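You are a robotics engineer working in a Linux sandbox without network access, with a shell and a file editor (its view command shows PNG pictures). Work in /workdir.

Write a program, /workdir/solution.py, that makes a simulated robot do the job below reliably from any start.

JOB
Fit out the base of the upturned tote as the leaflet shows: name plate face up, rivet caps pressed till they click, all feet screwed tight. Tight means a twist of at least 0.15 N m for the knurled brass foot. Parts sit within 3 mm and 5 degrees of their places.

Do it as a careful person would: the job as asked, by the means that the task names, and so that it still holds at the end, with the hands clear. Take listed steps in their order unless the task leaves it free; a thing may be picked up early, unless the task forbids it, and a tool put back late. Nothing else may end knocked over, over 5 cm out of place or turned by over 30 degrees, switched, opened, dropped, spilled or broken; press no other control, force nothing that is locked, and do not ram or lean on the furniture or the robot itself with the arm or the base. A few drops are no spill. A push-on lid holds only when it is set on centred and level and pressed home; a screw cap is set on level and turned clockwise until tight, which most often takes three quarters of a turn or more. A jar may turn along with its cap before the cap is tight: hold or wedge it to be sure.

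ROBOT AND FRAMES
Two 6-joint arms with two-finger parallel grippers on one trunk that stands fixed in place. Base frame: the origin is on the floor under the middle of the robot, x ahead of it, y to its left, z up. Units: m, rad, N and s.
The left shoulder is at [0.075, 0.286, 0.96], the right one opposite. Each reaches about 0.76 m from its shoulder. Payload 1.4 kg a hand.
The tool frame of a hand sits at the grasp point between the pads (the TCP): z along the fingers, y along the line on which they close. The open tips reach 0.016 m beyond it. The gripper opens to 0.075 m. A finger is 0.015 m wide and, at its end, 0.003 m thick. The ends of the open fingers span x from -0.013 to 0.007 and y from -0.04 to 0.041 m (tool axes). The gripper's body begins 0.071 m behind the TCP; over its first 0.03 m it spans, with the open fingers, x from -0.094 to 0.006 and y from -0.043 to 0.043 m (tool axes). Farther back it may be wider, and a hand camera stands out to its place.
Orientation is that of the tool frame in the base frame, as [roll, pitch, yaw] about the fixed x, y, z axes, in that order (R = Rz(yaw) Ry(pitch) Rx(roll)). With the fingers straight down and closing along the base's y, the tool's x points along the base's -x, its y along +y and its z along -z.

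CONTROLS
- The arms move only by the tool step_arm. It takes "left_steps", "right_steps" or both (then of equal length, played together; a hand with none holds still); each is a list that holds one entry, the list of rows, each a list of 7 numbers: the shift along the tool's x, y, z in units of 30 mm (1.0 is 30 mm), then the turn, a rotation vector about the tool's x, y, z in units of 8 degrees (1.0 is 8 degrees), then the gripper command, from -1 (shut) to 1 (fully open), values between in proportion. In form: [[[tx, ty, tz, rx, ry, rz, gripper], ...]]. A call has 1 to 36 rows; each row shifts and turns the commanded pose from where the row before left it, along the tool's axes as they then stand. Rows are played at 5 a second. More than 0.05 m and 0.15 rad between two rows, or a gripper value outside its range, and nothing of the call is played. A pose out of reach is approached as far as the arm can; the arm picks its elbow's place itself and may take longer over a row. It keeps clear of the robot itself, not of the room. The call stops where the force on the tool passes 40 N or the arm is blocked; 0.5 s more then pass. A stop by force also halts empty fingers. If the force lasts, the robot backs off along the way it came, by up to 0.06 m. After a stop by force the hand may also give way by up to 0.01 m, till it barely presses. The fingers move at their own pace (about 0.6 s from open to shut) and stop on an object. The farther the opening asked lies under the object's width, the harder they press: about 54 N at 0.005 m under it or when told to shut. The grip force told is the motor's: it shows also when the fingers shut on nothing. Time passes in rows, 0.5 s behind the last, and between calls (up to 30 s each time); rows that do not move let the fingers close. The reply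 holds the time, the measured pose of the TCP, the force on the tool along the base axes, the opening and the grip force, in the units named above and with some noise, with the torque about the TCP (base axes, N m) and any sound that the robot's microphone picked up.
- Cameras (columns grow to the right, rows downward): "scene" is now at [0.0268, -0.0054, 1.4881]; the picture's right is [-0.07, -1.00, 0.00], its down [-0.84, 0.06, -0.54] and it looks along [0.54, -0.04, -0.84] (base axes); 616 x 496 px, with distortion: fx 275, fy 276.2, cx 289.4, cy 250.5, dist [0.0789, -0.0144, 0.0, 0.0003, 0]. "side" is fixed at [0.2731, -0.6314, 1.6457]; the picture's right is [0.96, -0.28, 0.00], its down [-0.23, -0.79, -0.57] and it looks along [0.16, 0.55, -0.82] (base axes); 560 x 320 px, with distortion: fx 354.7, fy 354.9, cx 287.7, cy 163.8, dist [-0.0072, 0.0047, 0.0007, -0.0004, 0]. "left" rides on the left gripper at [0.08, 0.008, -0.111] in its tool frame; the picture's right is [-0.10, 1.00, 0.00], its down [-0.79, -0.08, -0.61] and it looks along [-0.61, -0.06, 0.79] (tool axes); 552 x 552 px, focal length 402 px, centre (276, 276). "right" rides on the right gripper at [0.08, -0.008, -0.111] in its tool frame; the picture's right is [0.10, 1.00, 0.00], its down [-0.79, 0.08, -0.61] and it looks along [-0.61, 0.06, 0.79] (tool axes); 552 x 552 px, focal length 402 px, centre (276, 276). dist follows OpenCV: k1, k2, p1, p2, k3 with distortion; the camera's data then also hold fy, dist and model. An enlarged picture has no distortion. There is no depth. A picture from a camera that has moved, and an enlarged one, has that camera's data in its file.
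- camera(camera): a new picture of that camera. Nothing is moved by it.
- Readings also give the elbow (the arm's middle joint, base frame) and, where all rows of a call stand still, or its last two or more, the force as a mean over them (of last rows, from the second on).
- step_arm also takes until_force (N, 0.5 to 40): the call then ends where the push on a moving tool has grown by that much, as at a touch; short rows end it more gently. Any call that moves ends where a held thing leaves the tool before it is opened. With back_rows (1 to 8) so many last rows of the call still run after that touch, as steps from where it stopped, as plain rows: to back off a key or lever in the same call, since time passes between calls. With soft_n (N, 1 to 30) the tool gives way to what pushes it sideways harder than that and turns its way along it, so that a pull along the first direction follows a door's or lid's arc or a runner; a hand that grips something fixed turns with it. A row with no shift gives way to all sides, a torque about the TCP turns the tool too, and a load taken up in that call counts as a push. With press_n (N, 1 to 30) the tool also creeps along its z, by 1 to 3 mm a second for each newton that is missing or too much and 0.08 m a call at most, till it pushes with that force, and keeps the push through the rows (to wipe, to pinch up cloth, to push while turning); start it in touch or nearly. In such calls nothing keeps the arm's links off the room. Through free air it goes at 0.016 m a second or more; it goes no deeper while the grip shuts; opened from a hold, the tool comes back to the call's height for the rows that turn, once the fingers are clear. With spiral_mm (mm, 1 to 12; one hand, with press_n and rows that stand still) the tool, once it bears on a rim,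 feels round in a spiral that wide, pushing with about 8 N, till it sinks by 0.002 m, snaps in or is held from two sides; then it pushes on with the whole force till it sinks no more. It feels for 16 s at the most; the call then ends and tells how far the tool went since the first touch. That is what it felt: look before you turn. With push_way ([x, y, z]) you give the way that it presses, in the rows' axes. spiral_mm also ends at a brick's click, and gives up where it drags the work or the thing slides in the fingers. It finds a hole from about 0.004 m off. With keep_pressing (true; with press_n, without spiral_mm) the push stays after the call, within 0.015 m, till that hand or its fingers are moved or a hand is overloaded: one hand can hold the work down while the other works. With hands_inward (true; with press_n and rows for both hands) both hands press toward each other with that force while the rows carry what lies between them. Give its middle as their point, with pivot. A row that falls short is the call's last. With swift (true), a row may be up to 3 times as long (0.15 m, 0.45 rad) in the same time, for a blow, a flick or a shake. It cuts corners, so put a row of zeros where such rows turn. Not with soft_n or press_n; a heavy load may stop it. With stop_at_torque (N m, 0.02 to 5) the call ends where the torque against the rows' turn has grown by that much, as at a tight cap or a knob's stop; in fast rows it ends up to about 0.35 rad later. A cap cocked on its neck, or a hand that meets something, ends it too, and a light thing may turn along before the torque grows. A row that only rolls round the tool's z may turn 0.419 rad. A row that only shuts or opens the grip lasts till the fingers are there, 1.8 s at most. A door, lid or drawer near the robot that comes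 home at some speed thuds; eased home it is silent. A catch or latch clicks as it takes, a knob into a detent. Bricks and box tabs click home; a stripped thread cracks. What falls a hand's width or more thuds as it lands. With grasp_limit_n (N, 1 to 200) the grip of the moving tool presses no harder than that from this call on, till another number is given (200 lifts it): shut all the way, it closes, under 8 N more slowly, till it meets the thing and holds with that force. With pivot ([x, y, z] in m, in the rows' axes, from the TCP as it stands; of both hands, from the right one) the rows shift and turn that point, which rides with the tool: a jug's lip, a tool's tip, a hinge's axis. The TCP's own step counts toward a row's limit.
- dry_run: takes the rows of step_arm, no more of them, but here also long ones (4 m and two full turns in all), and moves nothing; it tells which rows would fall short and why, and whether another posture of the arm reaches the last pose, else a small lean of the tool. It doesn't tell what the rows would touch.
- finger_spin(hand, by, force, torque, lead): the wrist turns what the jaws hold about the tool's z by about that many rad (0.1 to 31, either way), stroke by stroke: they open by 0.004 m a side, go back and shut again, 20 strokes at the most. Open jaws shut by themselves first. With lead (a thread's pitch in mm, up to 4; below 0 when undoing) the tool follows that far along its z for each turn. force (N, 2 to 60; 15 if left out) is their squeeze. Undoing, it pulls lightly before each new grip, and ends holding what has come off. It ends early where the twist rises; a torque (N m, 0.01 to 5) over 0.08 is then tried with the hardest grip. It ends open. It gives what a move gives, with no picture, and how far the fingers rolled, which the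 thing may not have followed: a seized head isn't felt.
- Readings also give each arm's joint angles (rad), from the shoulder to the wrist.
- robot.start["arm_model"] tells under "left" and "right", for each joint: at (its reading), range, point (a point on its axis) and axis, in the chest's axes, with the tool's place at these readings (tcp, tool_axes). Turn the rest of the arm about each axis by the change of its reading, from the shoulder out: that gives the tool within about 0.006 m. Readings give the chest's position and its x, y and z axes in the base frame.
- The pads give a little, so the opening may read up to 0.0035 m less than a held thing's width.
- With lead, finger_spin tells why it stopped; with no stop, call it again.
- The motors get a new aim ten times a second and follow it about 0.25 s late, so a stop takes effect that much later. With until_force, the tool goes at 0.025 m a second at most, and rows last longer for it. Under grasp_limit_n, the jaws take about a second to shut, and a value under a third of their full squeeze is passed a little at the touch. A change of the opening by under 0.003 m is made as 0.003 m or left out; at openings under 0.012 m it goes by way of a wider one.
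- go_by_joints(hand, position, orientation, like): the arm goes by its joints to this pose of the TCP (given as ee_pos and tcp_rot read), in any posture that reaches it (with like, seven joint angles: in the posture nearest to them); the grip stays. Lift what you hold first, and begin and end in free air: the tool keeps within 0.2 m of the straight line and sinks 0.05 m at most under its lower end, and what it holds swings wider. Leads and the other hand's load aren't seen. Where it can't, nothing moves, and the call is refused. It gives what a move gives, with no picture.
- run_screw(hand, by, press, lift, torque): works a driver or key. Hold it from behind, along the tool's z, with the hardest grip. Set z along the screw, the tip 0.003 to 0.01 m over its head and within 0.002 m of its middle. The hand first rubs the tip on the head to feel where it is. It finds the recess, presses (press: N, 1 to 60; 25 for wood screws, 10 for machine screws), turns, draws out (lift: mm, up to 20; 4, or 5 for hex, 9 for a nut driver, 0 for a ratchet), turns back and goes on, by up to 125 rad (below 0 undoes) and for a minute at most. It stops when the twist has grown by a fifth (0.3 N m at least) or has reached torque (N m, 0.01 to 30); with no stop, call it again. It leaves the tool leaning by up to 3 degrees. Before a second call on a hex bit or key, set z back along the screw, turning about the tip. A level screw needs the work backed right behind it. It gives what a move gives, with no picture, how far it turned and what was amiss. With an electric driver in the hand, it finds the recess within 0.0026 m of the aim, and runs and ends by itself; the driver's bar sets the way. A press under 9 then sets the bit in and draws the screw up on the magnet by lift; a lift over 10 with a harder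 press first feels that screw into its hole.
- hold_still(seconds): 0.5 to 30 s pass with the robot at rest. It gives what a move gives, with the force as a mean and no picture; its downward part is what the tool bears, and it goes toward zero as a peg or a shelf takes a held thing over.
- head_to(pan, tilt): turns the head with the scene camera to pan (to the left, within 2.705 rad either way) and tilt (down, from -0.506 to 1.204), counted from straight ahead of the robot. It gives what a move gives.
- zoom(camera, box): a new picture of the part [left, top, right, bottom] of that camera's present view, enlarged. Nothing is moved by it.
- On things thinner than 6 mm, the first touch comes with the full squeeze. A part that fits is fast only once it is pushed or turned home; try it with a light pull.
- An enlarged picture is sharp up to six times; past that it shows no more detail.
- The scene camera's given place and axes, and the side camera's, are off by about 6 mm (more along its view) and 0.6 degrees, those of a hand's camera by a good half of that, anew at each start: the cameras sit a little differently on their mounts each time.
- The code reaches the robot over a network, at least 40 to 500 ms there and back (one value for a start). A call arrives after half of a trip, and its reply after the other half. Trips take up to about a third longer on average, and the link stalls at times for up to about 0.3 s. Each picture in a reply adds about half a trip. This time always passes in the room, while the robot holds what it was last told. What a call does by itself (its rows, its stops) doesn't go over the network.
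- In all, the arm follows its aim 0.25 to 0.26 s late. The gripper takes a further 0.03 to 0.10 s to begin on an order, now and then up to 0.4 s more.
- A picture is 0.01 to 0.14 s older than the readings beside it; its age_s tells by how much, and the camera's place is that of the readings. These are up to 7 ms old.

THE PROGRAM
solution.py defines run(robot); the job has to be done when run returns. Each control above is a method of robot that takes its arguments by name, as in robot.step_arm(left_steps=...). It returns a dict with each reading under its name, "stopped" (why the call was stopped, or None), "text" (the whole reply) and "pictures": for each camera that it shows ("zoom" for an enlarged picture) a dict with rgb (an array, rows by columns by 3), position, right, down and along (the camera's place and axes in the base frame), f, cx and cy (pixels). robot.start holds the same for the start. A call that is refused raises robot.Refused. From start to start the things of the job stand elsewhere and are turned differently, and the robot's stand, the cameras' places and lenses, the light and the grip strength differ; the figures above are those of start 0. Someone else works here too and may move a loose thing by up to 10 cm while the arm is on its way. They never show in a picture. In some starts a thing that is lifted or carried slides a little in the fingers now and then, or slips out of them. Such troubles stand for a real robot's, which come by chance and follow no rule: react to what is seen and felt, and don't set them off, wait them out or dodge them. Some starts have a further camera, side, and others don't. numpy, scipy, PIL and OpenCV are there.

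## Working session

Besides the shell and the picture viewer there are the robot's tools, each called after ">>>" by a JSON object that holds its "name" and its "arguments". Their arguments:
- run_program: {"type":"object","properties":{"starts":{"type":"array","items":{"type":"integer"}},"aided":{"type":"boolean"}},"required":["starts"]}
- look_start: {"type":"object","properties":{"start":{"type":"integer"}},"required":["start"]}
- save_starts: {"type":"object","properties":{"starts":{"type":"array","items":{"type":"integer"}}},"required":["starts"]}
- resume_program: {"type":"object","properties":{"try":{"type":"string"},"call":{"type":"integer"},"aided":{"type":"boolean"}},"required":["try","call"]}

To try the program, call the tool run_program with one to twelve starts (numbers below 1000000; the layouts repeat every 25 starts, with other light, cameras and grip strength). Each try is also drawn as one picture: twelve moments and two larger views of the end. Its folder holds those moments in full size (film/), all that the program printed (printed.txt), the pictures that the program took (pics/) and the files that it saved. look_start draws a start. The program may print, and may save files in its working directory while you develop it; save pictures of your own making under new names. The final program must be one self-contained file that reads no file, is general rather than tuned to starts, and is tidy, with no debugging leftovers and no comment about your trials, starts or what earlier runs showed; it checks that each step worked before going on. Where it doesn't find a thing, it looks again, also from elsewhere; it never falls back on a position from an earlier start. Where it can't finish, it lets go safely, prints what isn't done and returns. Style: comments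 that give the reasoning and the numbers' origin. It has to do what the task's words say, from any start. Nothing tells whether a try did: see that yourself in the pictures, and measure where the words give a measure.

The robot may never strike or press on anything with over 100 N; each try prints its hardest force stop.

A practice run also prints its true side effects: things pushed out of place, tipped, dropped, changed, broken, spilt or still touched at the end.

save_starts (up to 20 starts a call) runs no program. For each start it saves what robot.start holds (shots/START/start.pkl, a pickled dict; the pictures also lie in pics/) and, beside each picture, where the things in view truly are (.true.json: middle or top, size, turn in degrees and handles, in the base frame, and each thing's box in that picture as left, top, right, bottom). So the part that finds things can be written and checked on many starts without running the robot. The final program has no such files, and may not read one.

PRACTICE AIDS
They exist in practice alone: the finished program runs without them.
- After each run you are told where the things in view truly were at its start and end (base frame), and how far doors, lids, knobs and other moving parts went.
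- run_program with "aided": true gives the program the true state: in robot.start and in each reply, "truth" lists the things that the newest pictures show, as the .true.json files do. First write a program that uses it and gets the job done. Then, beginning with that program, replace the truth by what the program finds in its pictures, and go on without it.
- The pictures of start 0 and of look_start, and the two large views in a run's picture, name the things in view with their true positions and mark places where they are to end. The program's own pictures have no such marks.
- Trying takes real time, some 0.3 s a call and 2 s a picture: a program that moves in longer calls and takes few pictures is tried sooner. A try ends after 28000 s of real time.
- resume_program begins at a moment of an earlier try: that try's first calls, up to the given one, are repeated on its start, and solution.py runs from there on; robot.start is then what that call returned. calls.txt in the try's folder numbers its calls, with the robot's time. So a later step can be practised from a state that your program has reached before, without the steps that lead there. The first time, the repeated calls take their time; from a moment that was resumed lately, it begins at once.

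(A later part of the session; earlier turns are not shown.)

```bash
cd /workdir && wc -l src/*.py && cat tools/build.py && cat tmp/ft5.py && cat dev/t16.py && cat dev/common.py
```

```text
    77 src/a_geom.py
    27 src/b_dims.py
   224 src/c_view.py
   220 src/d_arm.py
    70 src/e_rig.py
   110 src/f_move.py
   201 src/g_parts.py
   367 src/h_bench.py
   189 src/i_hands.py
   245 src/i_survey.py
   310 src/j_work.py
   268 src/k_job.py
  2308 total
import glob,sys
src=''.join(open(f).read() for f in sorted(glob.glob('/workdir/src/*.py')))
open('/workdir/tmp/core.py','w').write(src)
if len(sys.argv)>1:
    src+='\n\n'+''.join(open(f).read() for f in sys.argv[1:])
open('/workdir/solution.py','w').write(src)
import sys; sys.path.insert(0,'tmp')
from replay import *
from multiprocessing import Pool
def do(run):
    cv2.setNumThreads(1); out=[]
    s,L=load(run,'found'); off=s.d['off']; r=np.random.default_rng(0); seen=set()
    for i,l in enumerate(L[:-1]):
        if l['cam']!='scene' or l['box'] is None or l['box'][2]-l['box'][0]>160: continue
        bag=[t for t in l['truth'] if 'bag' in t['name']][0]; key=(tuple(bag['centre']),sum(t['centre'][2]>0.87 for t in l['truth']))
        if key in seen: continue
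        seen.add(key); v=view_of(s,l); T0=off@flat(*bag['centre'][:2],TOTE_Z,rad(bag['yaw'])); s.enlarge=lambda *a:v; res=[]; t0=time.time()
        for sd in (0.004,0.008,0.012,0.03):
            T=s.tote_near(None,T0@flat(*(r.normal(size=2)*sd),0,r.normal()*0.03)); res.append(None if T is None else round(norm((T-T0)[:3,3])*1000,1))
        out.append(f"{run} {l['n']} {key[1]} {res} {(time.time()-t0)/4:.1f}s")
    return '\n'.join(out)
for o in Pool(2).map(do,sys.argv[1:]): print(o)
def run(robot):
    s=Dev(robot)
    try:
        s.startup(['left','right']); b=s.bench
        b.loose=[]; s.search(); s.keep('found'); s.steps()
    finally: s.save()
import pickle, time
np.set_printoptions(precision=4,suppress=True,linewidth=200)
class Spy:
    """keeps the truth and the pictures"""
    def __init__(s,robot): s.r=robot; s.start=robot.start; s.Refused=robot.Refused; s.things=list(robot.start.get('truth') or []); s.n=0; s.pic=None
    def __getattr__(s,name):
        def f(**k):
            r=getattr(s.r,name)(**k); s.n+=1
            if r.get('truth'): s.things=r['truth']
            if r.get('pictures'): s.pic=list(r['pictures'].values())[0]
            return r
        return f
def draw(kind,view,T,img=None,col=(0,255,0),k=1):
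    img=cv2.resize(view.rgb[...,::-1],None,fx=k,fy=k,interpolation=cv2.INTER_CUBIC) if img is None else img
    C=inv(view.T)@T
    for u,v in np.clip((view.pixels(apply(C,outline(kind,view,C)[0]))+0.5)*k-0.5,-1e4,1e4): cv2.circle(img,(int(u*16),int(v*16)),10,col,-1,cv2.LINE_AA,4)
    return img
class Dev(Job):
    verbose=False
    def __init__(s,robot):
        super().__init__(Spy(robot)); s.log=[]; s.moves=[]; s.off=s.all=None
    def look(s,camera,box=None):
        view=super().look(camera,box); arm=s.arms.get(camera); s.view=view
        s.log.append(dict(n=s.robot.n,cam=camera,box=box,pic=s.robot.pic,T=view.T,truth=s.robot.things,tote=s.bench.tote and s.bench.tote.T,H=s.H if s.held else None,
                          M=inv(arm.camera_in_tool) if arm else None,read=arm and arm.read,q=arm and arm.q,way=arm and arm.way,cast=s.casts.get(camera),width=arm.width if arm else None))
        return view
    def note(s,*w):
        if w[0] in ('tote','held','view','bench','sink') and not s.verbose: return
        if w[0]=='dab': w=w+(s.tr(s.held.kind.name,(s.view.T@inv(s.view.stance[0].camera_in_tool))[:3,3]) or [0]*4)[1:4] if isinstance(s.tr(s.held.kind.name),tuple) else w
        print(s.robot.n,*[(x*1000).round(1).tolist() if isinstance(x,np.ndarray) else x for x in w])
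    def find(s,name,near=None,things=None):
        L=[t for t in (things or s.robot.things) if name in t['name']]
        if near is not None: L.sort(key=lambda t:norm(np.array(t['centre'])[:2]-near[:2]))
        return L[0] if L else None
    def tr(s,name,near=None):
        t=s.find(name,near); b=s.find('bag')
        if not t or not b: return None
        return name,(apply(inv(flat(*b['centre'][:2],TOTE_Z,rad(b['yaw']))),t['centre'])*1000).round(1).tolist(),round(t['yaw']-b['yaw'],1),t['tilt'],'bag',b['centre'],b['yaw'],b['tilt']
    def say(s,arm,tag=''):
        ex=[l for l in s.reply['text'].split('\n') if not any(l.startswith(x) for x in('time','left_','right_','chest','head','left joints','right joints','stops so'))]
        T=arm.tool
        print(s.robot.n,tag,s.reply['time'],T[:3,3],'z',T[:3,2].round(3),'yaw',round(np.degrees(np.arctan2(-T[0,1],T[1,1])),1),'F',arm.force,'T',arm.torque,'w',arm.width,arm.squeeze,ex)
    def shot(s,tag):
        v=s.view; img=None
        for k,at in s.bench.landmarks()+s.bench.fitted: img=draw(k,v,s.bench.tote.T@at,img,(255,0,0),k=2)
        if s.held: img=draw(s.held.kind,v,v.T@inv(v.stance[0].camera_in_tool)@s.H,img,k=2)
        cv2.imwrite(f'{s.robot.n:04d}_{tag}.jpg',img)
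    def from_truth(s,things):
        b=s.bench; g=lambda n:[t for t in things if n in t['name']]
        t=g('plate')[0]; P=s.off@flat(*t['centre'][:2],REST_Z,rad(t['yaw']))
        b.loose=[Thing(PLATE,P,.004,.001,.005,.02)]+[Thing(RUNNER,s.off@flat(*t['centre'][:2],REST_Z,rad(t['yaw'])),.004,.001,.005,.02) for t in g('runner')]
        for k in (FOOT,CAP):
            for t in g(k.name):
                T=flat(*t['centre'][:2],BOARD_Z if t['centre'][2]>0.751 else TABLE_Z,0)
                if t['tilt']>170: T=T@frame(rot([np.pi,0,0]),(0,0,k.height))
                elif t['tilt']>10:
                    d=np.sign(t['centre'][0]-b.board[0,3]); T=frame(rot([0,d*rad(t['tilt']),0]),t['centre'])@frame(p=(0,0,-k.height/2))
                b.loose.append(Thing(k,s.off@T,.004,.001,0.005 if t['tilt'] in (0,180) else 0.1,0))
    def startup(s,hands):
        s.all={(t['name'],tuple(t['centre'])):t for t in s.robot.things}
        s.find_bench()
        for h in hands:
            a=s.arms[h]; s.calibrate(a)
            print(h,'misfit',np.round(max(s.calibration.misfits),1))
        for l in s.log: s.all.update({(t['name'],tuple(t['centre'])):t for t in l['truth']})
        s.all=list(s.all.values())
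        if s.all:
            t=s.find('bag',None,s.all); T=s.bench.tote.T; T0=flat(*t['centre'][:2],TOTE_Z,heading(T)+wrap(rad(t['yaw'])-heading(T),np.pi))
            s.off=T@inv(T0); s.from_truth(s.all); print(s.robot.n,'off',T[:3,3]-T0[:3,3],heading(s.off))
        s.keep(); pickle.dump(s.calibration,open('cal.pkl','wb')) if 0 else 0
    def keep(s,name='state'):
        d=dict(err={h:a.error for h,a in s.arms.items()},mount={h:a.mount for h,a in s.arms.items()},jaw={h:a.jaw for h,a in s.arms.items()},scene=s.calibration.scene,places=s.calibration.places,off=s.off,all=s.all,
               board=s.bench.board,tote=(s.bench.tote.T,s.bench.tote.covariance),casts=s.casts,loose=[(p.kind.name,p.T,p.covariance) for p in s.bench.loose],fitted=[(k.name,T) for k,T in s.bench.fitted],
               held=s.held and (s.held.kind.name,s.held.T,s.held.covariance),H=s.H)
        pickle.dump(d,open(name+'.pkl','wb')); print('kept',name,'at call',s.robot.n)
    def save(s): pickle.dump(s.moves,open('moves.pkl','wb')); pickle.dump(s.log,open('log.pkl','wb')); pickle.dump({k:v for k,v in s.robot.start.items()},open('start.pkl','wb'))
    def restore(s,path):
        d=pickle.load(open(f'/workdir/runs/{path}.pkl','rb')); c=s.calibration; b=s.bench; K={k.name:k for k in (FOOT,CAP,PLATE,RUNNER)}
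        def thing(n,T,cov): t=Thing(K.get(n),T); t.covariance=cov; return t
        for h,a in s.arms.items(): a.error=d['err'][h]; a.mount=d['mount'][h]; a.jaw=d['jaw'][h]
        c.scene=d['scene']; c.places=d['places']; s.off=d['off']; s.all=d['all']
        b.board=d['board']; b.tote=thing(None,*d['tote']); s.casts=d['casts']; b.loose=[thing(*p) for p in d['loose']]; b.fitted=[(K[n],T) for n,T in d['fitted']]
        s.held=d['held'] and thing(*d['held']); s.H=d['H']
    def finish(s,kind,seat):
        s.shot('set_'+kind.name); super().finish(kind,seat); s.shot('done_'+kind.name)
        print(s.robot.n,'DONE',s.tr(kind.name,(inv(s.off)@s.bench.tote.T@seat)[:3,3]) if s.off is not None else kind.name,'t',s.reply['time'],'cpu',round(time.process_time()))
    def call(s,control,**k):
        r=super().call(control,**k)
        s.moves.append(dict(n=s.robot.n,control=control,args=k,reply={a:b for a,b in r.items() if a not in('pictures','truth')}))
        odd=[l for l in r['text'].split('\n') if not any(l.startswith(x) for x in('time','left_','right_','chest','head','left joints','right joints','stops so')) and l.strip()]
        if odd and not r['stopped'] and control=='step_arm' and 'heard' not in r['text'].lower(): print(s.robot.n,'ODD',[o[:150] for o in odd])
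        if 'heard' in r['text'].lower(): print(s.robot.n,'HEARD',r['text'].lower().split('heard')[1][:60].split('\n')[0])
        if r['stopped'] and 'stop_at_torque' not in k: print(s.robot.n,'STOPPED',r['stopped'])
        return r
    def steps(s):
        for kind,seats in STEPS.items():
            for i,seat in enumerate(s.hardest_first(seats)):
                if any(k is kind and norm((at-seat)[:2,3])<0.005 for k,at in s.bench.fitted): continue
                if not s.fit(kind,seat): print('GAVE UP'); return
                s.keep(f'{kind.name}{i}')
        for a in s.arms.values(): s.park(a)
import os
START=int(os.getcwd().split('start')[-1].split('_')[0]) if 'start' in os.getcwd() else -1
```

```bash
cd /workdir && cat src/i_survey.py
```

```text
# ---------------------------------------------------------------------------------------------------------------
# Finding the bench, and calibrating on it
# ---------------------------------------------------------------------------------------------------------------
HEAD_POSES = ((-0.1, 1.0), (0.1, 1.1), (-0.25, 0.9))    # pan and tilt from which the scene camera takes in the bench


def corners_of(T, half):
    return apply(T, [(x * half[0], y * half[1], 0) for x in (-1, 1) for y in (-1, 1)])


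class Survey(Hands):
    def enlarge(self, whole, points):
        """An enlarged picture from the scene camera round some points. Whole is its plain picture."""
        uv, size = whole.project(points), vec(*whole.light.shape[::-1])
        return self.look("scene", [*np.clip(uv.min(0), 0, size - 20), *np.clip(uv.max(0), 20, size)])

    def learn_cast(self, camera, view):
        """The mat's colour, against what it is without a cast."""
        grid = np.stack(np.meshgrid(np.arange(-0.33, 0.33, 0.01), np.arange(-0.12, 0.12, 0.01), [0.0]), -1)[:, :, 0]
        uv = view.project(apply(self.calibration.place(0), grid))
        blue, yellow, hidden = (view.sample(image.astype(np.float32), uv) for image in (view.blue, view.yellow, view.hidden))
        shown = hidden == 0
        if camera not in self.casts and shown.sum() > 100:
            mat = shown & (blue > np.percentile(blue[shown], 85) - 0.12)
            self.casts[camera] = np.median(blue[mat]) - 0.25, np.median(yellow[mat]) - 0.04
            view.balance(self.casts[camera])

    def take_places(self):
        self.bench.board, self.bench.tote = self.calibration.place(0), Thing(None, self.calibration.place(1))

    def overview(self, pan, tilt):
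        for arm in self.arms.values():
            self.park(arm)
        self.call("head_to", pan=pan, tilt=tilt)
        return self.look("scene")

    def tote_near(self, whole, T):
        """The tote's pose if its seam shows near T, or None. Across the tote, the search stops short of the second seam."""
        view = self.enlarge(whole, corners_of(T, TOTE_HALF + 0.04))
        starts = [(x, y, 0) for y in (0, 0.008, -0.008) for x in (0, 0.014, -0.014)]
        fits = [SEAM.fit(view, inv(view.T) @ T @ frame(p=start), 0.012) for start in starts]
        fits = [(fit[2] - norm((view.T @ fit[0])[2, :2]) - abs((view.T @ fit[0])[2, 3] - TOTE_Z) / 0.02, view.T @ fit[0])
                for fit in fits if fit and fit[2] >= 3]
        if not fits:
            return None
        _, T = max(fits, key=lambda fit: fit[0])
        return flat(*view.on_level(view.project(T[:3, 3]), TOTE_Z), heading(T))

    def tote_anywhere(self, whole):
        """The same for the best patch of leather. That takes in the tote's upper band, so it is centred 11 mm lower."""
        leather = np.clip((-whole.blue - 0.55) / 0.25, 0, 1)
        _, patch = next(patches(whole, leather, TOTE_Z - 0.011, TOTE_HALF + 0.003, 0.003))
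        return self.tote_near(whole, shifted(patch, 0.011 * UP))

    def find_bench(self):
        """Finds the mat and the tote with the scene camera: first as patches of colour, then by their edges."""
        calibration = self.calibration
        for pan, tilt in HEAD_POSES:
            whole = self.overview(pan, tilt)
            blue = patches(whole, np.clip((whole.blue + 0.4) / 0.5, 0, 1), BOARD_Z, MAT_HALF, 0.004)
            mat = next(T for _, T in blue if T[0, 3] > 0.28)        # any nearer, it would lie on the robot's bluish deck
            calibration.places[0] = mat[0, 3], mat[1, 3], heading(mat)
            self.learn_cast("scene", whole)
            tote = self.tote_anywhere(whole)
            if tote is None:
                continue
            calibration.places[1] = tote[0, 3], tote[1, 3], heading(tote)
            calibration.views = []
            calibration.measure(self.enlarge(whole, corners_of(mat, MAT_HALF + 0.03)), 0.02, 0)
            calibration.measure(self.enlarge(whole, corners_of(tote, TOTE_HALF + 0.03)), 0, 0.012)
            self.note("bench", [(fit[0], fit[3]) for view in calibration.views for fit in view.fits], calibration.places.copy())
            if all(view.fits and view.fits[0][3] >= 3 for view in calibration.views):
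                calibration.update()
                return self.take_places()
        raise Trouble("the board or the tote cannot be found")

    def find_tote(self):
        """Looks whether the tote is still in its place, and if not, where it is now. Returns the plain picture."""
        before = self.bench.tote.T
        for pan, tilt in HEAD_POSES:
            whole = self.overview(pan, tilt)
            T = self.tote_near(whole, before)
            T = self.tote_anywhere(whole) if T is None else T
            if T is not None:
                self.bench.tote = Thing(None, flat(*T[:3, 3], heading(before) + wrap(heading(T) - heading(before), np.pi)))
                self.last_eye = None
                return whole
        raise Trouble("the tote cannot be found")

    def stances(self):
        """(arm, joint angles, camera's pose) drawn from all over the arms' reach, to choose views from."""
        draw, stances = np.random.default_rng(0).uniform, []
        for arm in list(self.arms.values()) * 2500:
            radius, inward, z, yaw, lean = draw((0.16, -0.5, 0.80, -2.2, -0.45), (0.62, 1.1, 1.06, 2.2, 0.8))
            azimuth = -np.sign(arm.base[1]) * inward
            P = frame(attitude(azimuth + yaw, lean), (*(arm.base[:2] + radius * rot_z(azimuth)[:2, 0]), z))
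            q = arm.solve(P, margin=0.12)
            if q is not None:
                stances.append((arm, q, P @ arm.camera_in_tool))
        return stances

    def in_sight(self, cameras, points):
        """For each pose of a hand's camera and each point: whether it shows, from no flatter than 30 degrees. The open
        fingers and their rail hide what lies under 0.17 of the focal length above the picture's middle, but for a gap."""
        rays = points - cameras[:, None, :3, 3]
        x, y, z = np.moveaxis(rays @ cameras[:, :3, :3], -1, 0)
        free = (np.abs(x) < 0.62 * z) & (y > -0.62 * z) & (y < np.where(np.abs(x) < 0.17 * z, 0.3, -0.17) * z)
        steep = -rays[..., 2] > 0.5 * np.linalg.norm(rays, axis=-1)
        return free & steep & ~self.bench.behind_tote(cameras[:, :3, 3], points)

    def go_to_view(self, merits):
        """Takes the best stance that is clear of everything, and returns its arm and its place in the list."""
        for i in np.argsort(-merits)[:300]:
            arm, q, _ = self.stances[i]
            if np.isfinite(merits[i]) and gap(arm_hull(arm, q, JAW_OPEN), self.obstacles(arm)) > 0.025:
                if plan_route(arm, q, self.obstacles(arm), JAW_OPEN) is not None:
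                    self.travel(arm, q)
                    self.jaws(arm, JAW_OPEN)
                    return arm, i
        return None, None

    def viewpoints(self, arm):
        """Stances well clear of everything, each with what its views of the mat and the seam would tell of the arm."""
        boxes, options = self.obstacles(arm), []
        for _, q, camera in [stance for stance in self.stances if stance[0] is arm][:900]:
            if q[2] < 0.7 or gap(arm_hull(arm, q, JAW_OPEN), boxes) < 0.05:
                continue
            eye, J, told = camera[:3, 3], Calibration.sensitivity(stance_at(arm, q), camera), []
            for i, target in enumerate(Calibration.TARGETS):
                points = apply(self.calibration.place(i), target.points[:, 1:])
                X = apply(inv(camera), points)
                marks = np.c_[target.points[:, 0], X[:, :2] / X[:, 2:]][self.in_sight(camera[None], points)[0]]
                told.append(J.T @ target.information(marks, inv(camera) @ self.calibration.place(i), arm.lens[0]) @ J)
            rays = apply(camera @ inv(arm.camera_in_tool), [TIP_CORNER + (0, y, 0) for y in (-0.05, 0.05)]) - eye
            ground, face = (eye + rays * (z - eye[2]) / np.minimum(rays[:, 2:], -1e-3) for z in (TABLE_Z, TOTE_Z))
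            on_leather = (np.abs(apply(inv(self.bench.tote.T), face)[:, :2]) < TOTE_HALF - 0.01).all(1)
            on_wood = [self.bench.inside_board(p) < -0.02 and 0.25 < p[0] < 0.7 and -0.6 < p[1] < 0.4 for p in ground]
            if (on_leather | on_wood & ~self.bench.behind_tote(eye[None], ground)[0]).all():
                told[1] += np.diag([0] * 10 + [1e7] * 3 + [0] * 3)      # the fingertips will show, to 0.3 mm
            options.append((q, told[0], told[0] + told[1]))
        return options

    def calibrate(self, arm):
        """Looks from eight stances or more, each time from the one that tells most. The first three go by the mat alone,
        since the tote has a second seam 2 cm under the first, which an arm that is 5 degrees off would mistake for it."""
        calibration, options = self.calibration, self.viewpoints(arm)
        columns = calibration.COLUMNS[arm.hand]
        self.jaws(arm, JAW_OPEN)
        for k in range(14):
            doubt = calibration.covariance[columns, columns]
            gains = [np.linalg.slogdet(np.eye(16) + doubt @ option[1 if k < 3 else 2])[1] for option in options]
            try:
                self.travel(arm, options.pop(int(np.argmax(gains)))[0])
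            except Trouble:
                continue
            self.call("hold_still", seconds=0.5)
            view = self.look(arm.hand)
            self.learn_cast(arm.hand, view)
            rays = fingertips(view, inv(arm.camera_in_tool), arm.width)
            if rays is not None:
                calibration.tips.append((arm, arm.width, rays))
            calibration.measure(view, *((0.025, 0) if k < 3 else (0.02, 0.01)))
            calibration.update()
            self.note("view", k, [(fit[0], fit[3]) for fit in view.fits], rays is not None, round(max(gains), 1))
            if k >= 7 and any(tip[0] is arm for tip in calibration.tips):
                break
        for reach in (0.008, 0.004):
            for view in calibration.views:
                calibration.measure(view, reach * 1.5, reach)
            calibration.update()
        self.take_places()

    def clues(self, view):
        """(contrast, kind, pose) of the patches in a picture that have the colour and size of a missing part."""
        bench, clues = self.bench, []
        for kind in bench.missing():
            image = cv2.morphologyEx(kind.likeness(view.blue, view.yellow).astype(np.float32), cv2.MORPH_OPEN, np.ones((3, 3)))
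            for floor in (BOARD_Z if kind.round else REST_Z, TOTE_Z):
                found = patches(view, image, floor + kind.height / 2, kind.half * (0.7 if kind.round else 0.95),
                                0.0015 if kind.round else 0.003)
                for contrast, T in itertools.islice(itertools.takewhile(lambda patch: patch[0] > 0.2, found), 30):
                    x, y, _ = apply(inv(bench.board), T[:3, 3])
                    over_tote = (np.abs(apply(inv(bench.tote.T), T[:3, 3])[:2]) < TOTE_HALF).all()
                    if (over_tote if floor == TOTE_Z else abs(x) < 0.5 and -0.215 < y < 0.24
                            and not bench.behind_tote(view.T[None, :3, 3], T[None, :3, 3]).any()):
                        clues.append((contrast, kind, T))
        return clues

    def merits(self, kind, T):
        """How well each stance shows a part at T: wholly, from close by and at a slant. And the directions of sight."""
        cameras = np.array([camera for _, _, camera in self.stances])
        rays = T[:3, 3] - cameras[:, :3, 3]
        distance = np.linalg.norm(rays, axis=1)
        merits = (-5 * np.abs(distance - 0.15 - kind.half[0] / 2) - np.abs(rays[:, 2] / distance + 0.75)
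                  - [0.1 * np.abs(q - arm.q).max() for arm, q, _ in self.stances])
        merits[~self.in_sight(cameras, corners_of(T, kind.half + 0.008)).all(1)] = -np.inf
        return merits, rays / distance[:, None]

    def inspect(self, kind, T):
        """Looks closely at a place where a part's middle may lie, from a second side if in doubt."""
        merits, sights = self.merits(kind, shifted(T, -kind.height / 2 * UP))
        best = (-1.0, None)
        for _ in range(2):
            arm, i = self.go_to_view(merits)
            if arm is None:
                break
            result = self.bench.recognise(kind, self.look_at(arm, kind, shifted(T, -kind.height / 2 * UP), 0.018), T)
            self.note("inspect", kind.name, arm.hand, round(result[0], 2), result[1].T[:3, 3], round(np.degrees(result[1].tilt)))
            best = max(best, result, key=lambda result: result[0])
            if not 0.25 < best[0] < 0.85:
                break
            merits += np.minimum(np.linalg.norm(sights - sights[i], axis=1), 0.6)
        if best[0] > 0.6 and not self.bench.taken(best[1].middle):
            self.bench.loose.append(best[1])

    def search(self):
        """Looks for the missing parts: with the scene camera, then with the hands where the tote has hidden the most.
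        The longer a part stays missing, the fainter the clues that are followed up."""
        bench, cameras = self.bench, np.array([camera for _, _, camera in self.stances])
        view = self.enlarge(self.find_tote(), corners_of(bench.board, BOARD_HALF + 0.08))
        grid = apply(bench.board, list(itertools.product(np.arange(-0.46, 0.47, 0.02), np.arange(-0.2, 0.23, 0.02), [0.003])))
        unseen = np.array([1.0 if bench.inside_board(p) > -0.04 else 0.2 for p in grid])
        unseen *= np.where(bench.behind_tote(view.T[None, :3, 3], grid)[0], 1, 0.03)
        clues, tried, shown = [], [], None
        for least in (0.42, 0.42, 0.42, 0.36, 0.36, 0.3, 0.3, 0.25, 0.25, 0.2):
            clues += self.clues(view)
            for contrast, kind, T in sorted(clues, key=lambda clue: -clue[0]):
                fresh = all(other is not kind or norm(T[:2, 3] - p) > 0.012 or contrast > was + 0.15 for was, other, p in tried)
                if contrast > least and kind in bench.missing() and fresh and not bench.taken(T[:3, 3]):
                    tried.append((contrast, kind, T[:2, 3]))
                    self.inspect(kind, T)
            if not bench.missing():
                return
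            if shown is None:
                shown = np.vstack([self.in_sight(some, grid) & (np.linalg.norm(grid - some[:, None, :3, 3], axis=-1) < 0.42)
                                   for some in np.array_split(cameras, 20)])
            arm, i = self.go_to_view(shown @ unseen)
            if arm is None:
                return
            self.note("search", arm.hand, round(shown[i] @ unseen, 1), round(shown.any(0) @ unseen, 1))
            unseen *= np.where(shown[i], 0.1, 1)
            view = self.look(arm.hand)
```

```bash
cd /workdir && cat src/a_geom.py src/b_dims.py src/c_view.py
```

```text
import functools
import itertools

import cv2
import numpy as np
from scipy.optimize import least_squares
from scipy.spatial.transform import Rotation

HANDS = ("left", "right")
UP = np.array([0.0, 0.0, 1.0])
rad = np.radians


def vec(*values):
    return np.array(values, float)


def norm(v):
    return float(np.linalg.norm(v))


def unit(v):
    return np.asarray(v, float) / np.linalg.norm(v)


def rot(rotvec):
    return cv2.Rodrigues(np.asarray(rotvec, float))[0]


def rot_z(angle):
    return rot([0.0, 0.0, angle])


def rotvec(R):
    return Rotation.from_matrix(R).as_rotvec()


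def frame(R=None, p=(0.0, 0.0, 0.0)):
    T = np.eye(4)
    if R is not None:
        T[:3, :3] = R
    T[:3, 3] = p
    return T


def flat(x, y, z, yaw):
    """A level frame."""
    return frame(rot_z(yaw), (x, y, z))


def inv(T):
    return frame(T[:3, :3].T, -T[:3, :3].T @ T[:3, 3])


def apply(T, points):
    return np.asarray(points, float) @ T[:3, :3].T + T[:3, 3]


def nudge(x):
    """The small motion of a 6-vector: shift, then rotation vector."""
    return frame(rot(x[3:6]), x[:3])


def unnudge(T):
    return np.r_[T[:3, 3], rotvec(T[:3, :3])]


def shifted(T, by):
    return frame(T[:3, :3], T[:3, 3] + by)


def heading(T):
    return float(np.arctan2(T[1, 0], T[0, 0]))


def wrap(angle, period=2 * np.pi):
    return (angle + period / 2) % period - period / 2


# ---------------------------------------------------------------------------------------------------------------
# Sizes of the bench, the kit and the hand (m), measured in enlarged pictures. Where things stand is always looked up.
# ---------------------------------------------------------------------------------------------------------------
TABLE_Z = 0.740
BOARD_Z = 0.749
REST_Z = 0.757                      # top of the slats on which the plate and the runners wait
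PLINTH_Z = 0.761                    # top of the wooden plate under the tote
HANDLES_Z = 0.780
TOTE_Z = 0.8745                     # leather face of the tote; the tote's frame lies in its middle, x along its length
BOARD_HALF = vec(0.370, 0.150)
MAT_HALF = vec(0.368, 0.1458)       # the blue mat on the board
TOTE_HALF = vec(0.120, 0.060)
PLINTH_HALF = vec(0.135, 0.078)
HANDLES_HALF = vec(0.052, 0.079)
STITCH_HALF = vec(0.1142, 0.0545)   # the white seam round the leather face
STUDS = [vec(x, y, 0.0) for x in (0.086, -0.086) for y in (0.037, -0.037)]
POSTS = [vec(x, 0.0, 0.0) for x in (0.031, -0.031)]
# In the board's frame (x along it to the robot's right): the four slats, and the room behind it that the leaflet takes.
FIXTURES = ([(0.245 + x, 0.075, (0.005, 0.025), REST_Z) for x in (-0.02, 0.02)]
            + [(-0.255 + x, 0.045, (0.005, 0.068), REST_Z) for x in (-0.059, 0.059)] + [(0, 0.45, (0.6, 0.2), 1.03)])

JAW_OPEN = 0.075
TIP_Z = 0.016                       # the fingers end this far beyond the TCP
TIP_CORNER = vec(0.007, 0.0016, 0.0135)  # corner of a fingertip nearest to the camera; y counts from the pad's face
DOWN = np.diag([-1.0, 1.0, -1.0])   # fingers down, camera on the robot's side


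# ---------------------------------------------------------------------------------------------------------------
# Pictures
# ---------------------------------------------------------------------------------------------------------------
class View:
    """One picture, its camera, and colour maps that shadows hardly change.

    blue   = log(B/R): about -0.8 on leather, -0.5 on wood, 0 on grey things, +0.25 on the mat.
    yellow = log(G/R) - 0.42 blue: near 0 on all of those and 0.1 to 0.25 on brass.
    """

    def __init__(self, picture):
        self.rgb = np.asarray(picture["rgb"])
        axes = np.array([picture["right"], picture["down"], picture["along"]], float).T
        self.told = frame(Rotation.from_matrix(axes).as_matrix(), picture["position"])
        self.T = self.told              # replaced by the calibrated pose where there is one
        self.f = float(picture["f"])
        self.focal = vec(self.f, picture.get("fy", self.f))
        self.centre = vec(picture["cx"], picture["cy"]) - 0.5
        self.dist = np.array(picture.get("dist", np.zeros(5)), float)
        smooth = np.log(cv2.GaussianBlur(self.rgb.astype(np.float32) + 4, (0, 0), 0.7))
        self.light = smooth.mean(2)
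        self.blue = smooth[..., 2] - smooth[..., 0]
        self.yellow = smooth[..., 1] - smooth[..., 0] - 0.42 * self.blue
        self.hidden = np.zeros(self.light.shape, np.uint8)
        self.board = None               # its pose, where its edge may hide a part

    def balance(self, cast):
        """Takes out the camera's colour cast."""
        self.blue, self.yellow = self.blue - np.float32(cast[0]), self.yellow - np.float32(cast[1])

    def pixels(self, X):
        """Pixels of points in the camera's frame."""
        n = X[..., :2] / np.maximum(X[..., 2:], 1e-3)
        if self.dist.any():
            k1, k2, _, _, k3 = self.dist
            r2 = np.minimum((n ** 2).sum(-1, keepdims=True), 3.0)
            n = n * (1 + r2 * (k1 + r2 * (k2 + r2 * k3)))
        return n * self.focal + self.centre

    def project(self, points):
        return self.pixels(apply(inv(self.T), points))

    def rays(self, uv):
        """Directions through pixels, in the camera's frame, scaled to z = 1."""
        n = (np.asarray(uv, float) - self.centre) / self.focal
        if self.dist.any():
            n = cv2.undistortPoints(n.reshape(-1, 1, 2), np.eye(3), self.dist).reshape(n.shape)
        return np.concatenate([n, np.ones_like(n[..., :1])], -1)

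    def on_level(self, uv, z):
        """Where the rays through pixels meet the height z."""
        d = self.rays(uv) @ self.T[:3, :3].T
        return self.T[:3, 3] + d * (z - self.T[2, 3]) / np.minimum(d[..., 2:], -1e-3)

    def behind_board(self, X):
        """Which points (camera's frame) lie beside the board and so low that its edge hides them."""
        if self.board is None:
            return np.zeros(len(X), bool)
        eye, points = apply(inv(self.board), self.T[:3, 3]), apply(inv(self.board) @ self.T, X)
        crossing = points + points[:, 2:] / (points[:, 2:] - eye[2]) * (eye - points)
        return (points[:, 2] < 0) & (np.abs(points[:, :2]) > BOARD_HALF).any(1) & (np.abs(crossing[:, :2]) < BOARD_HALF + 0.002).all(1)

    def sample(self, image, uv):
        """Values of a map at a grid of pixels; NaN outside the picture."""
        uv = uv.astype(np.float32)
        return cv2.remap(image, uv[..., 0], uv[..., 1], cv2.INTER_LINEAR,
                         borderMode=cv2.BORDER_CONSTANT, borderValue=(np.nan,) * 4)


class Rectangle:
    """A level rectangle of known size and height whose sides can be followed in a picture."""

    def __init__(self, half, z, pitch, response):
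        self.z, self.pitch, self.response = z, pitch, response
        # Middle, direction, outward normal and half length of each side.
        self.sides = ([(vec(0, s * half[1], 0), vec(1, 0, 0), vec(0, s, 0), half[0]) for s in (1, -1)]
                      + [(vec(s * half[0], 0, 0), vec(0, 1, 0), vec(s, 0, 0), half[1]) for s in (1, -1)])
        self.points = np.array([(side, *(middle + t * along)) for side, (middle, along, _, length) in enumerate(self.sides)
                                for t in np.arange(-length, length, 6 * pitch)])

    def marks(self, view, C, reach, slant):
        """Points on the sides as rows (side, x/z, y/z). C is the rectangle's supposed pose in the camera. The strip
        round each side is laid flat and searched for the best straight line within reach (m) and slant (rad)."""
        marks = []
        step = self.pitch * (0.2 if reach < 0.006 else 0.5)
        for side, (middle, along, out, half) in enumerate(self.sides):
            t = np.arange(-half + 0.004, half - 0.004, self.pitch)
            width = reach + half * slant + 6 * self.pitch
            d = np.arange(-width, width, step)
            X = apply(C, middle + t[:, None, None] * along + d[None, :, None] * out)
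            uv = np.where(X[..., 2:] > 0.03, view.pixels(X), -9)
            shown = view.sample(1 - view.hidden.astype(np.float32), uv) > 0.99
            maps = [cv2.blur(np.nan_to_num(view.sample(image, uv)), (1, 5)) for image in (view.blue, view.yellow, view.light)]
            margin = round(4 * self.pitch / step)
            shown = cv2.erode(shown.astype(np.uint8), np.ones((5, 2 * margin + 1)), borderValue=0) > 0
            response = np.where(shown, self.response(*maps, lambda image, by: np.roll(image, -round(by / step), 1)), 0)
            best = (1.2, None, None)    # about ten rows of a clear line
            for s in np.arange(-slant, slant + 1e-9, step / half):
                shear = np.float32([[1, s * self.pitch / step, s * t[0] / step], [0, 1, 0]])
                score = cv2.warpAffine(np.minimum(response, 0.25).astype(np.float32), shear, response.shape[::-1],
                                       flags=cv2.INTER_LINEAR | cv2.WARP_INVERSE_MAP).sum(0) * (np.abs(d) <= reach)
                if score.max() > best[0]:
                    best = (score.max(), s, d[score.argmax()])
            if best[1] is None:
                continue
            near = np.abs(d[None] - best[2] - best[1] * t[:, None]) < 2 * self.pitch
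            weight = response ** 2 * near * (shown | ~near).all(1, keepdims=True)
            for i in range(0, len(t), 6):
                w = weight[i:i + 6]
                if (w.max(1) > 0.04 ** 2).sum() >= 4:
                    X = apply(C, middle + (along * (w.sum(1) @ t[i:i + 6]) + out * (w.sum(0) @ d)) / w.sum())
                    marks.append((side, X[0] / X[2], X[1] / X[2]))
        return np.array(marks).reshape(-1, 3)

    def errors(self, marks, C, f):
        """Pixel distances of the marks from the sides, if the rectangle lies at C."""
        lines = np.array([np.cross(apply(C, middle), C[:3, :3] @ along) for middle, along, _, _ in self.sides])
        lines = (lines / np.linalg.norm(lines[:, :2], axis=1)[:, None])[marks[:, 0].astype(int)]
        return ((lines[:, :2] * marks[:, 1:]).sum(1) + lines[:, 2]) * f

    def information(self, marks, C, f):
        """The information matrix of the pose C, for a small motion in the camera's axes. A mark is good to 0.2 px, but
        a whole view to no better than 0.3 mm and 0.1 degrees, which is what the calibration leaves unexplained."""
        errors = self.errors(marks, C, f)
        J = np.array([self.errors(marks, nudge(d * 1e-6) @ C, f) - errors for d in np.eye(6)]).T / 1e-6 / 0.2
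        return np.linalg.inv(np.linalg.inv(J.T @ J + np.eye(6)) + np.diag(np.r_[[0.0003] * 3, rad([0.1] * 3)] ** 2))

    def fit(self, view, C, reach=0.008):
        """The pose in the camera, its information matrix and the number of sides seen; or None."""
        doubt = np.r_[[reach / 2] * 3, [reach * 2] * 3]
        x = np.zeros(6)
        for window in [reach] * (reach > 0.012) + [min(reach, 0.008), 0.002]:
            marks = self.marks(view, nudge(x) @ C, window, window / self.sides[0][3] * 0.8)
            if len(marks) < 8:
                return None
            x = least_squares(lambda x: np.r_[self.errors(marks, nudge(x) @ C, view.f) / 0.2, x / doubt], x,
                              x_scale=doubt, loss="soft_l1", f_scale=2, max_nfev=30).x
        C = nudge(x) @ C
        marks = marks[np.abs(self.errors(marks, C, view.f)) < 0.6]
        seen = np.bincount(marks[:, 0].astype(int), minlength=4) >= 4
        marks = marks[seen[marks[:, 0].astype(int)]]
        return (C, self.information(marks, C, view.f), int(seen.sum())) if seen.any() else None


def seam_response(blue, yellow, light, beyond):
    """A pale ridge with the same leather on both flanks."""
    flanks = np.array([beyond(blue, by) for by in (0.0024, -0.0024, 0.0036, -0.0036)])
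    leather = (flanks.max(0) < -0.35) & (np.ptp(flanks, axis=0) < 0.17) & (np.abs(yellow) < 0.13)
    return np.maximum(blue - flanks.max(0) - 0.03, 0) * leather


def mat_response(blue, yellow, light, beyond):
    """A step from the blue mat to wood, which is lighter than the runners and less yellow than brass."""
    inner, outer = ([beyond(image, by) for image in (blue, yellow, light)] for by in (-0.005, 0.005))
    mat_to_wood = (inner[0] > -0.1) & (inner[0] - outer[0] > 0.3) & (outer[2] > inner[2] - 0.1) & (outer[1] - inner[1] < 0.09)
    return np.maximum(beyond(blue, -0.001) - beyond(blue, 0.001) - 0.03, 0) * mat_to_wood


SEAM = Rectangle(STITCH_HALF, TOTE_Z, 0.001, seam_response)
MAT = Rectangle(MAT_HALF, BOARD_Z, 0.002, mat_response)


def aim_at_mat(view, C):
    """The turn of the camera, within 8 degrees, that best lays the mat's sides (at C) on steps from blue to wood."""
    inner, outer = (apply(C, [p + by * MAT.sides[int(side)][2] for side, *p in MAT.points]) for by in (-0.012, 0.012))
    blue = cv2.GaussianBlur(np.clip(view.blue, -0.3, 0.1), (0, 0), view.f / 150) + np.where(view.hidden, np.nan, 0).astype(np.float32)
    turns = rad(np.array(list(itertools.product(np.arange(-8, 8.1, 0.7), np.arange(-8, 8.1, 0.7), np.arange(-7, 7.1, 1.4)))))
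    R = Rotation.from_rotvec(turns).as_matrix().transpose(0, 2, 1)
    score = np.nansum(view.sample(blue, view.pixels(inner @ R)) - view.sample(blue, view.pixels(outer @ R)), 1)
    return frame(rot(turns[np.argmax(score - 60 * (turns ** 2).sum(1))]))


def fingertips(view, M, width):
    """Rays to the corners of both fingertips, or None unless both stand dark against plain wood or leather."""
    rays = []
    for side in (-1, 1):
        u, v = view.pixels(apply(M, TIP_CORNER * (1, side, 1) + (0, side * width / 2, 0))).round().astype(int)
        patch = view.rgb[v - 28:v + 36, u - 30:u + 30, 0].astype(np.float32)
        patch = cv2.resize(cv2.GaussianBlur(patch, (0, 0), 0.5), None, fx=8, fy=8, interpolation=cv2.INTER_CUBIC)
        finger, ground = np.percentile(patch, (4, 60))
        dark = cv2.morphologyEx((patch < (finger + ground) / 2).astype(np.uint8), cv2.MORPH_OPEN, np.ones((9, 9)))
        _, labels = cv2.connectedComponents(dark)
        if ground < 1.7 * finger or not labels[-1].any():
            return None
        rows, columns = np.nonzero(labels == np.bincount(labels[-1][labels[-1] > 0]).argmax())
        top, middle = rows.min(), int(columns[rows < rows.min() + 16].mean())
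        if top < 56 or not 56 < middle < patch.shape[1] - 56 or top > len(patch) - 56 or (rows < top + 24).sum() > 1400:
            return None
        beyond = patch[top - 56:top - 20, middle - 56:middle + 56]
        if beyond.min() < 0.75 * beyond.max() or view.blue[v - 28 + (top - 36) // 8, u - 30 + middle // 8] > -0.25:
            return None
        # The edge lies halfway between the brightness of the finger and that of the ground just beyond it.
        window = patch[top - 32:top + 48, middle - 48:middle + 48]
        rows, columns = np.nonzero(window < (np.median(beyond) + np.percentile(window, 5)) / 2)
        tip = vec(middle - 48 + columns[rows < rows.min() + 16].mean() + 0.5, top - 32 + rows.min()) / 8 - 0.5
        rays.append(view.rays(tip + (u - 30, v - 28)))
    return np.array(rays)


def patches(view, image, z, half, pitch):
    """Yields (contrast, pose) of the level rectangles at the height z that stand out most in a map, best first. The
    contrast is taken against the most similar of the four neighbouring strips, so that corners and bands count little."""
    middle, reach = vec(0.45, -0.07, z), 0.62
    grid = middle + np.stack(np.meshgrid(*[np.arange(-reach, reach, pitch)] * 2, [0.0]), -1)[:, :, 0]
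    uv = np.where(apply(inv(view.T), grid)[..., 2:] > 0.03, view.project(grid), -9)
    level = np.nan_to_num(view.sample(np.where(view.hidden, 0, image).astype(np.float32), uv))
    (a, b), rim = np.round(half / pitch).astype(int), int(np.ceil((0.003 + 0.1 * half[1]) / pitch))
    best, yaws = np.full(level.shape, -np.inf), np.zeros(level.shape)
    for yaw in np.arange(-180, 0, 2) if a > b else [0]:
        turn = cv2.getRotationMatrix2D((reach / pitch,) * 2, float(yaw), 1)
        turned = cv2.warpAffine(level, turn, level.shape)
        sides, ends = cv2.blur(turned, (2 * a + 1, 2 * rim + 1)), cv2.blur(turned, (2 * rim + 1, 2 * b + 1))
        around = np.max([np.roll(strips, way * (n + rim + 2), axis) for way in (-1, 1)
                         for strips, n, axis in ((sides, b, 0), (ends, a, 1))], 0)
        contrast = cv2.warpAffine(cv2.blur(turned, (2 * a + 1, 2 * b + 1)) - around, turn, level.shape, flags=cv2.WARP_INVERSE_MAP)
        yaws, best = np.where(contrast > best, rad(yaw), yaws), np.maximum(contrast, best)
    best[(np.abs(grid - middle)[..., :2] > (0.35, 0.6 - half[0])).any(-1)] = -np.inf
    while True:
        at = np.unravel_index(best.argmax(), best.shape)
        T = flat(*grid[at], yaws[at])
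        yield best[at], T
        best[(np.abs(apply(inv(T), grid)[..., :2]) < 1.5 * half + 0.004).all(-1)] = -np.inf
```

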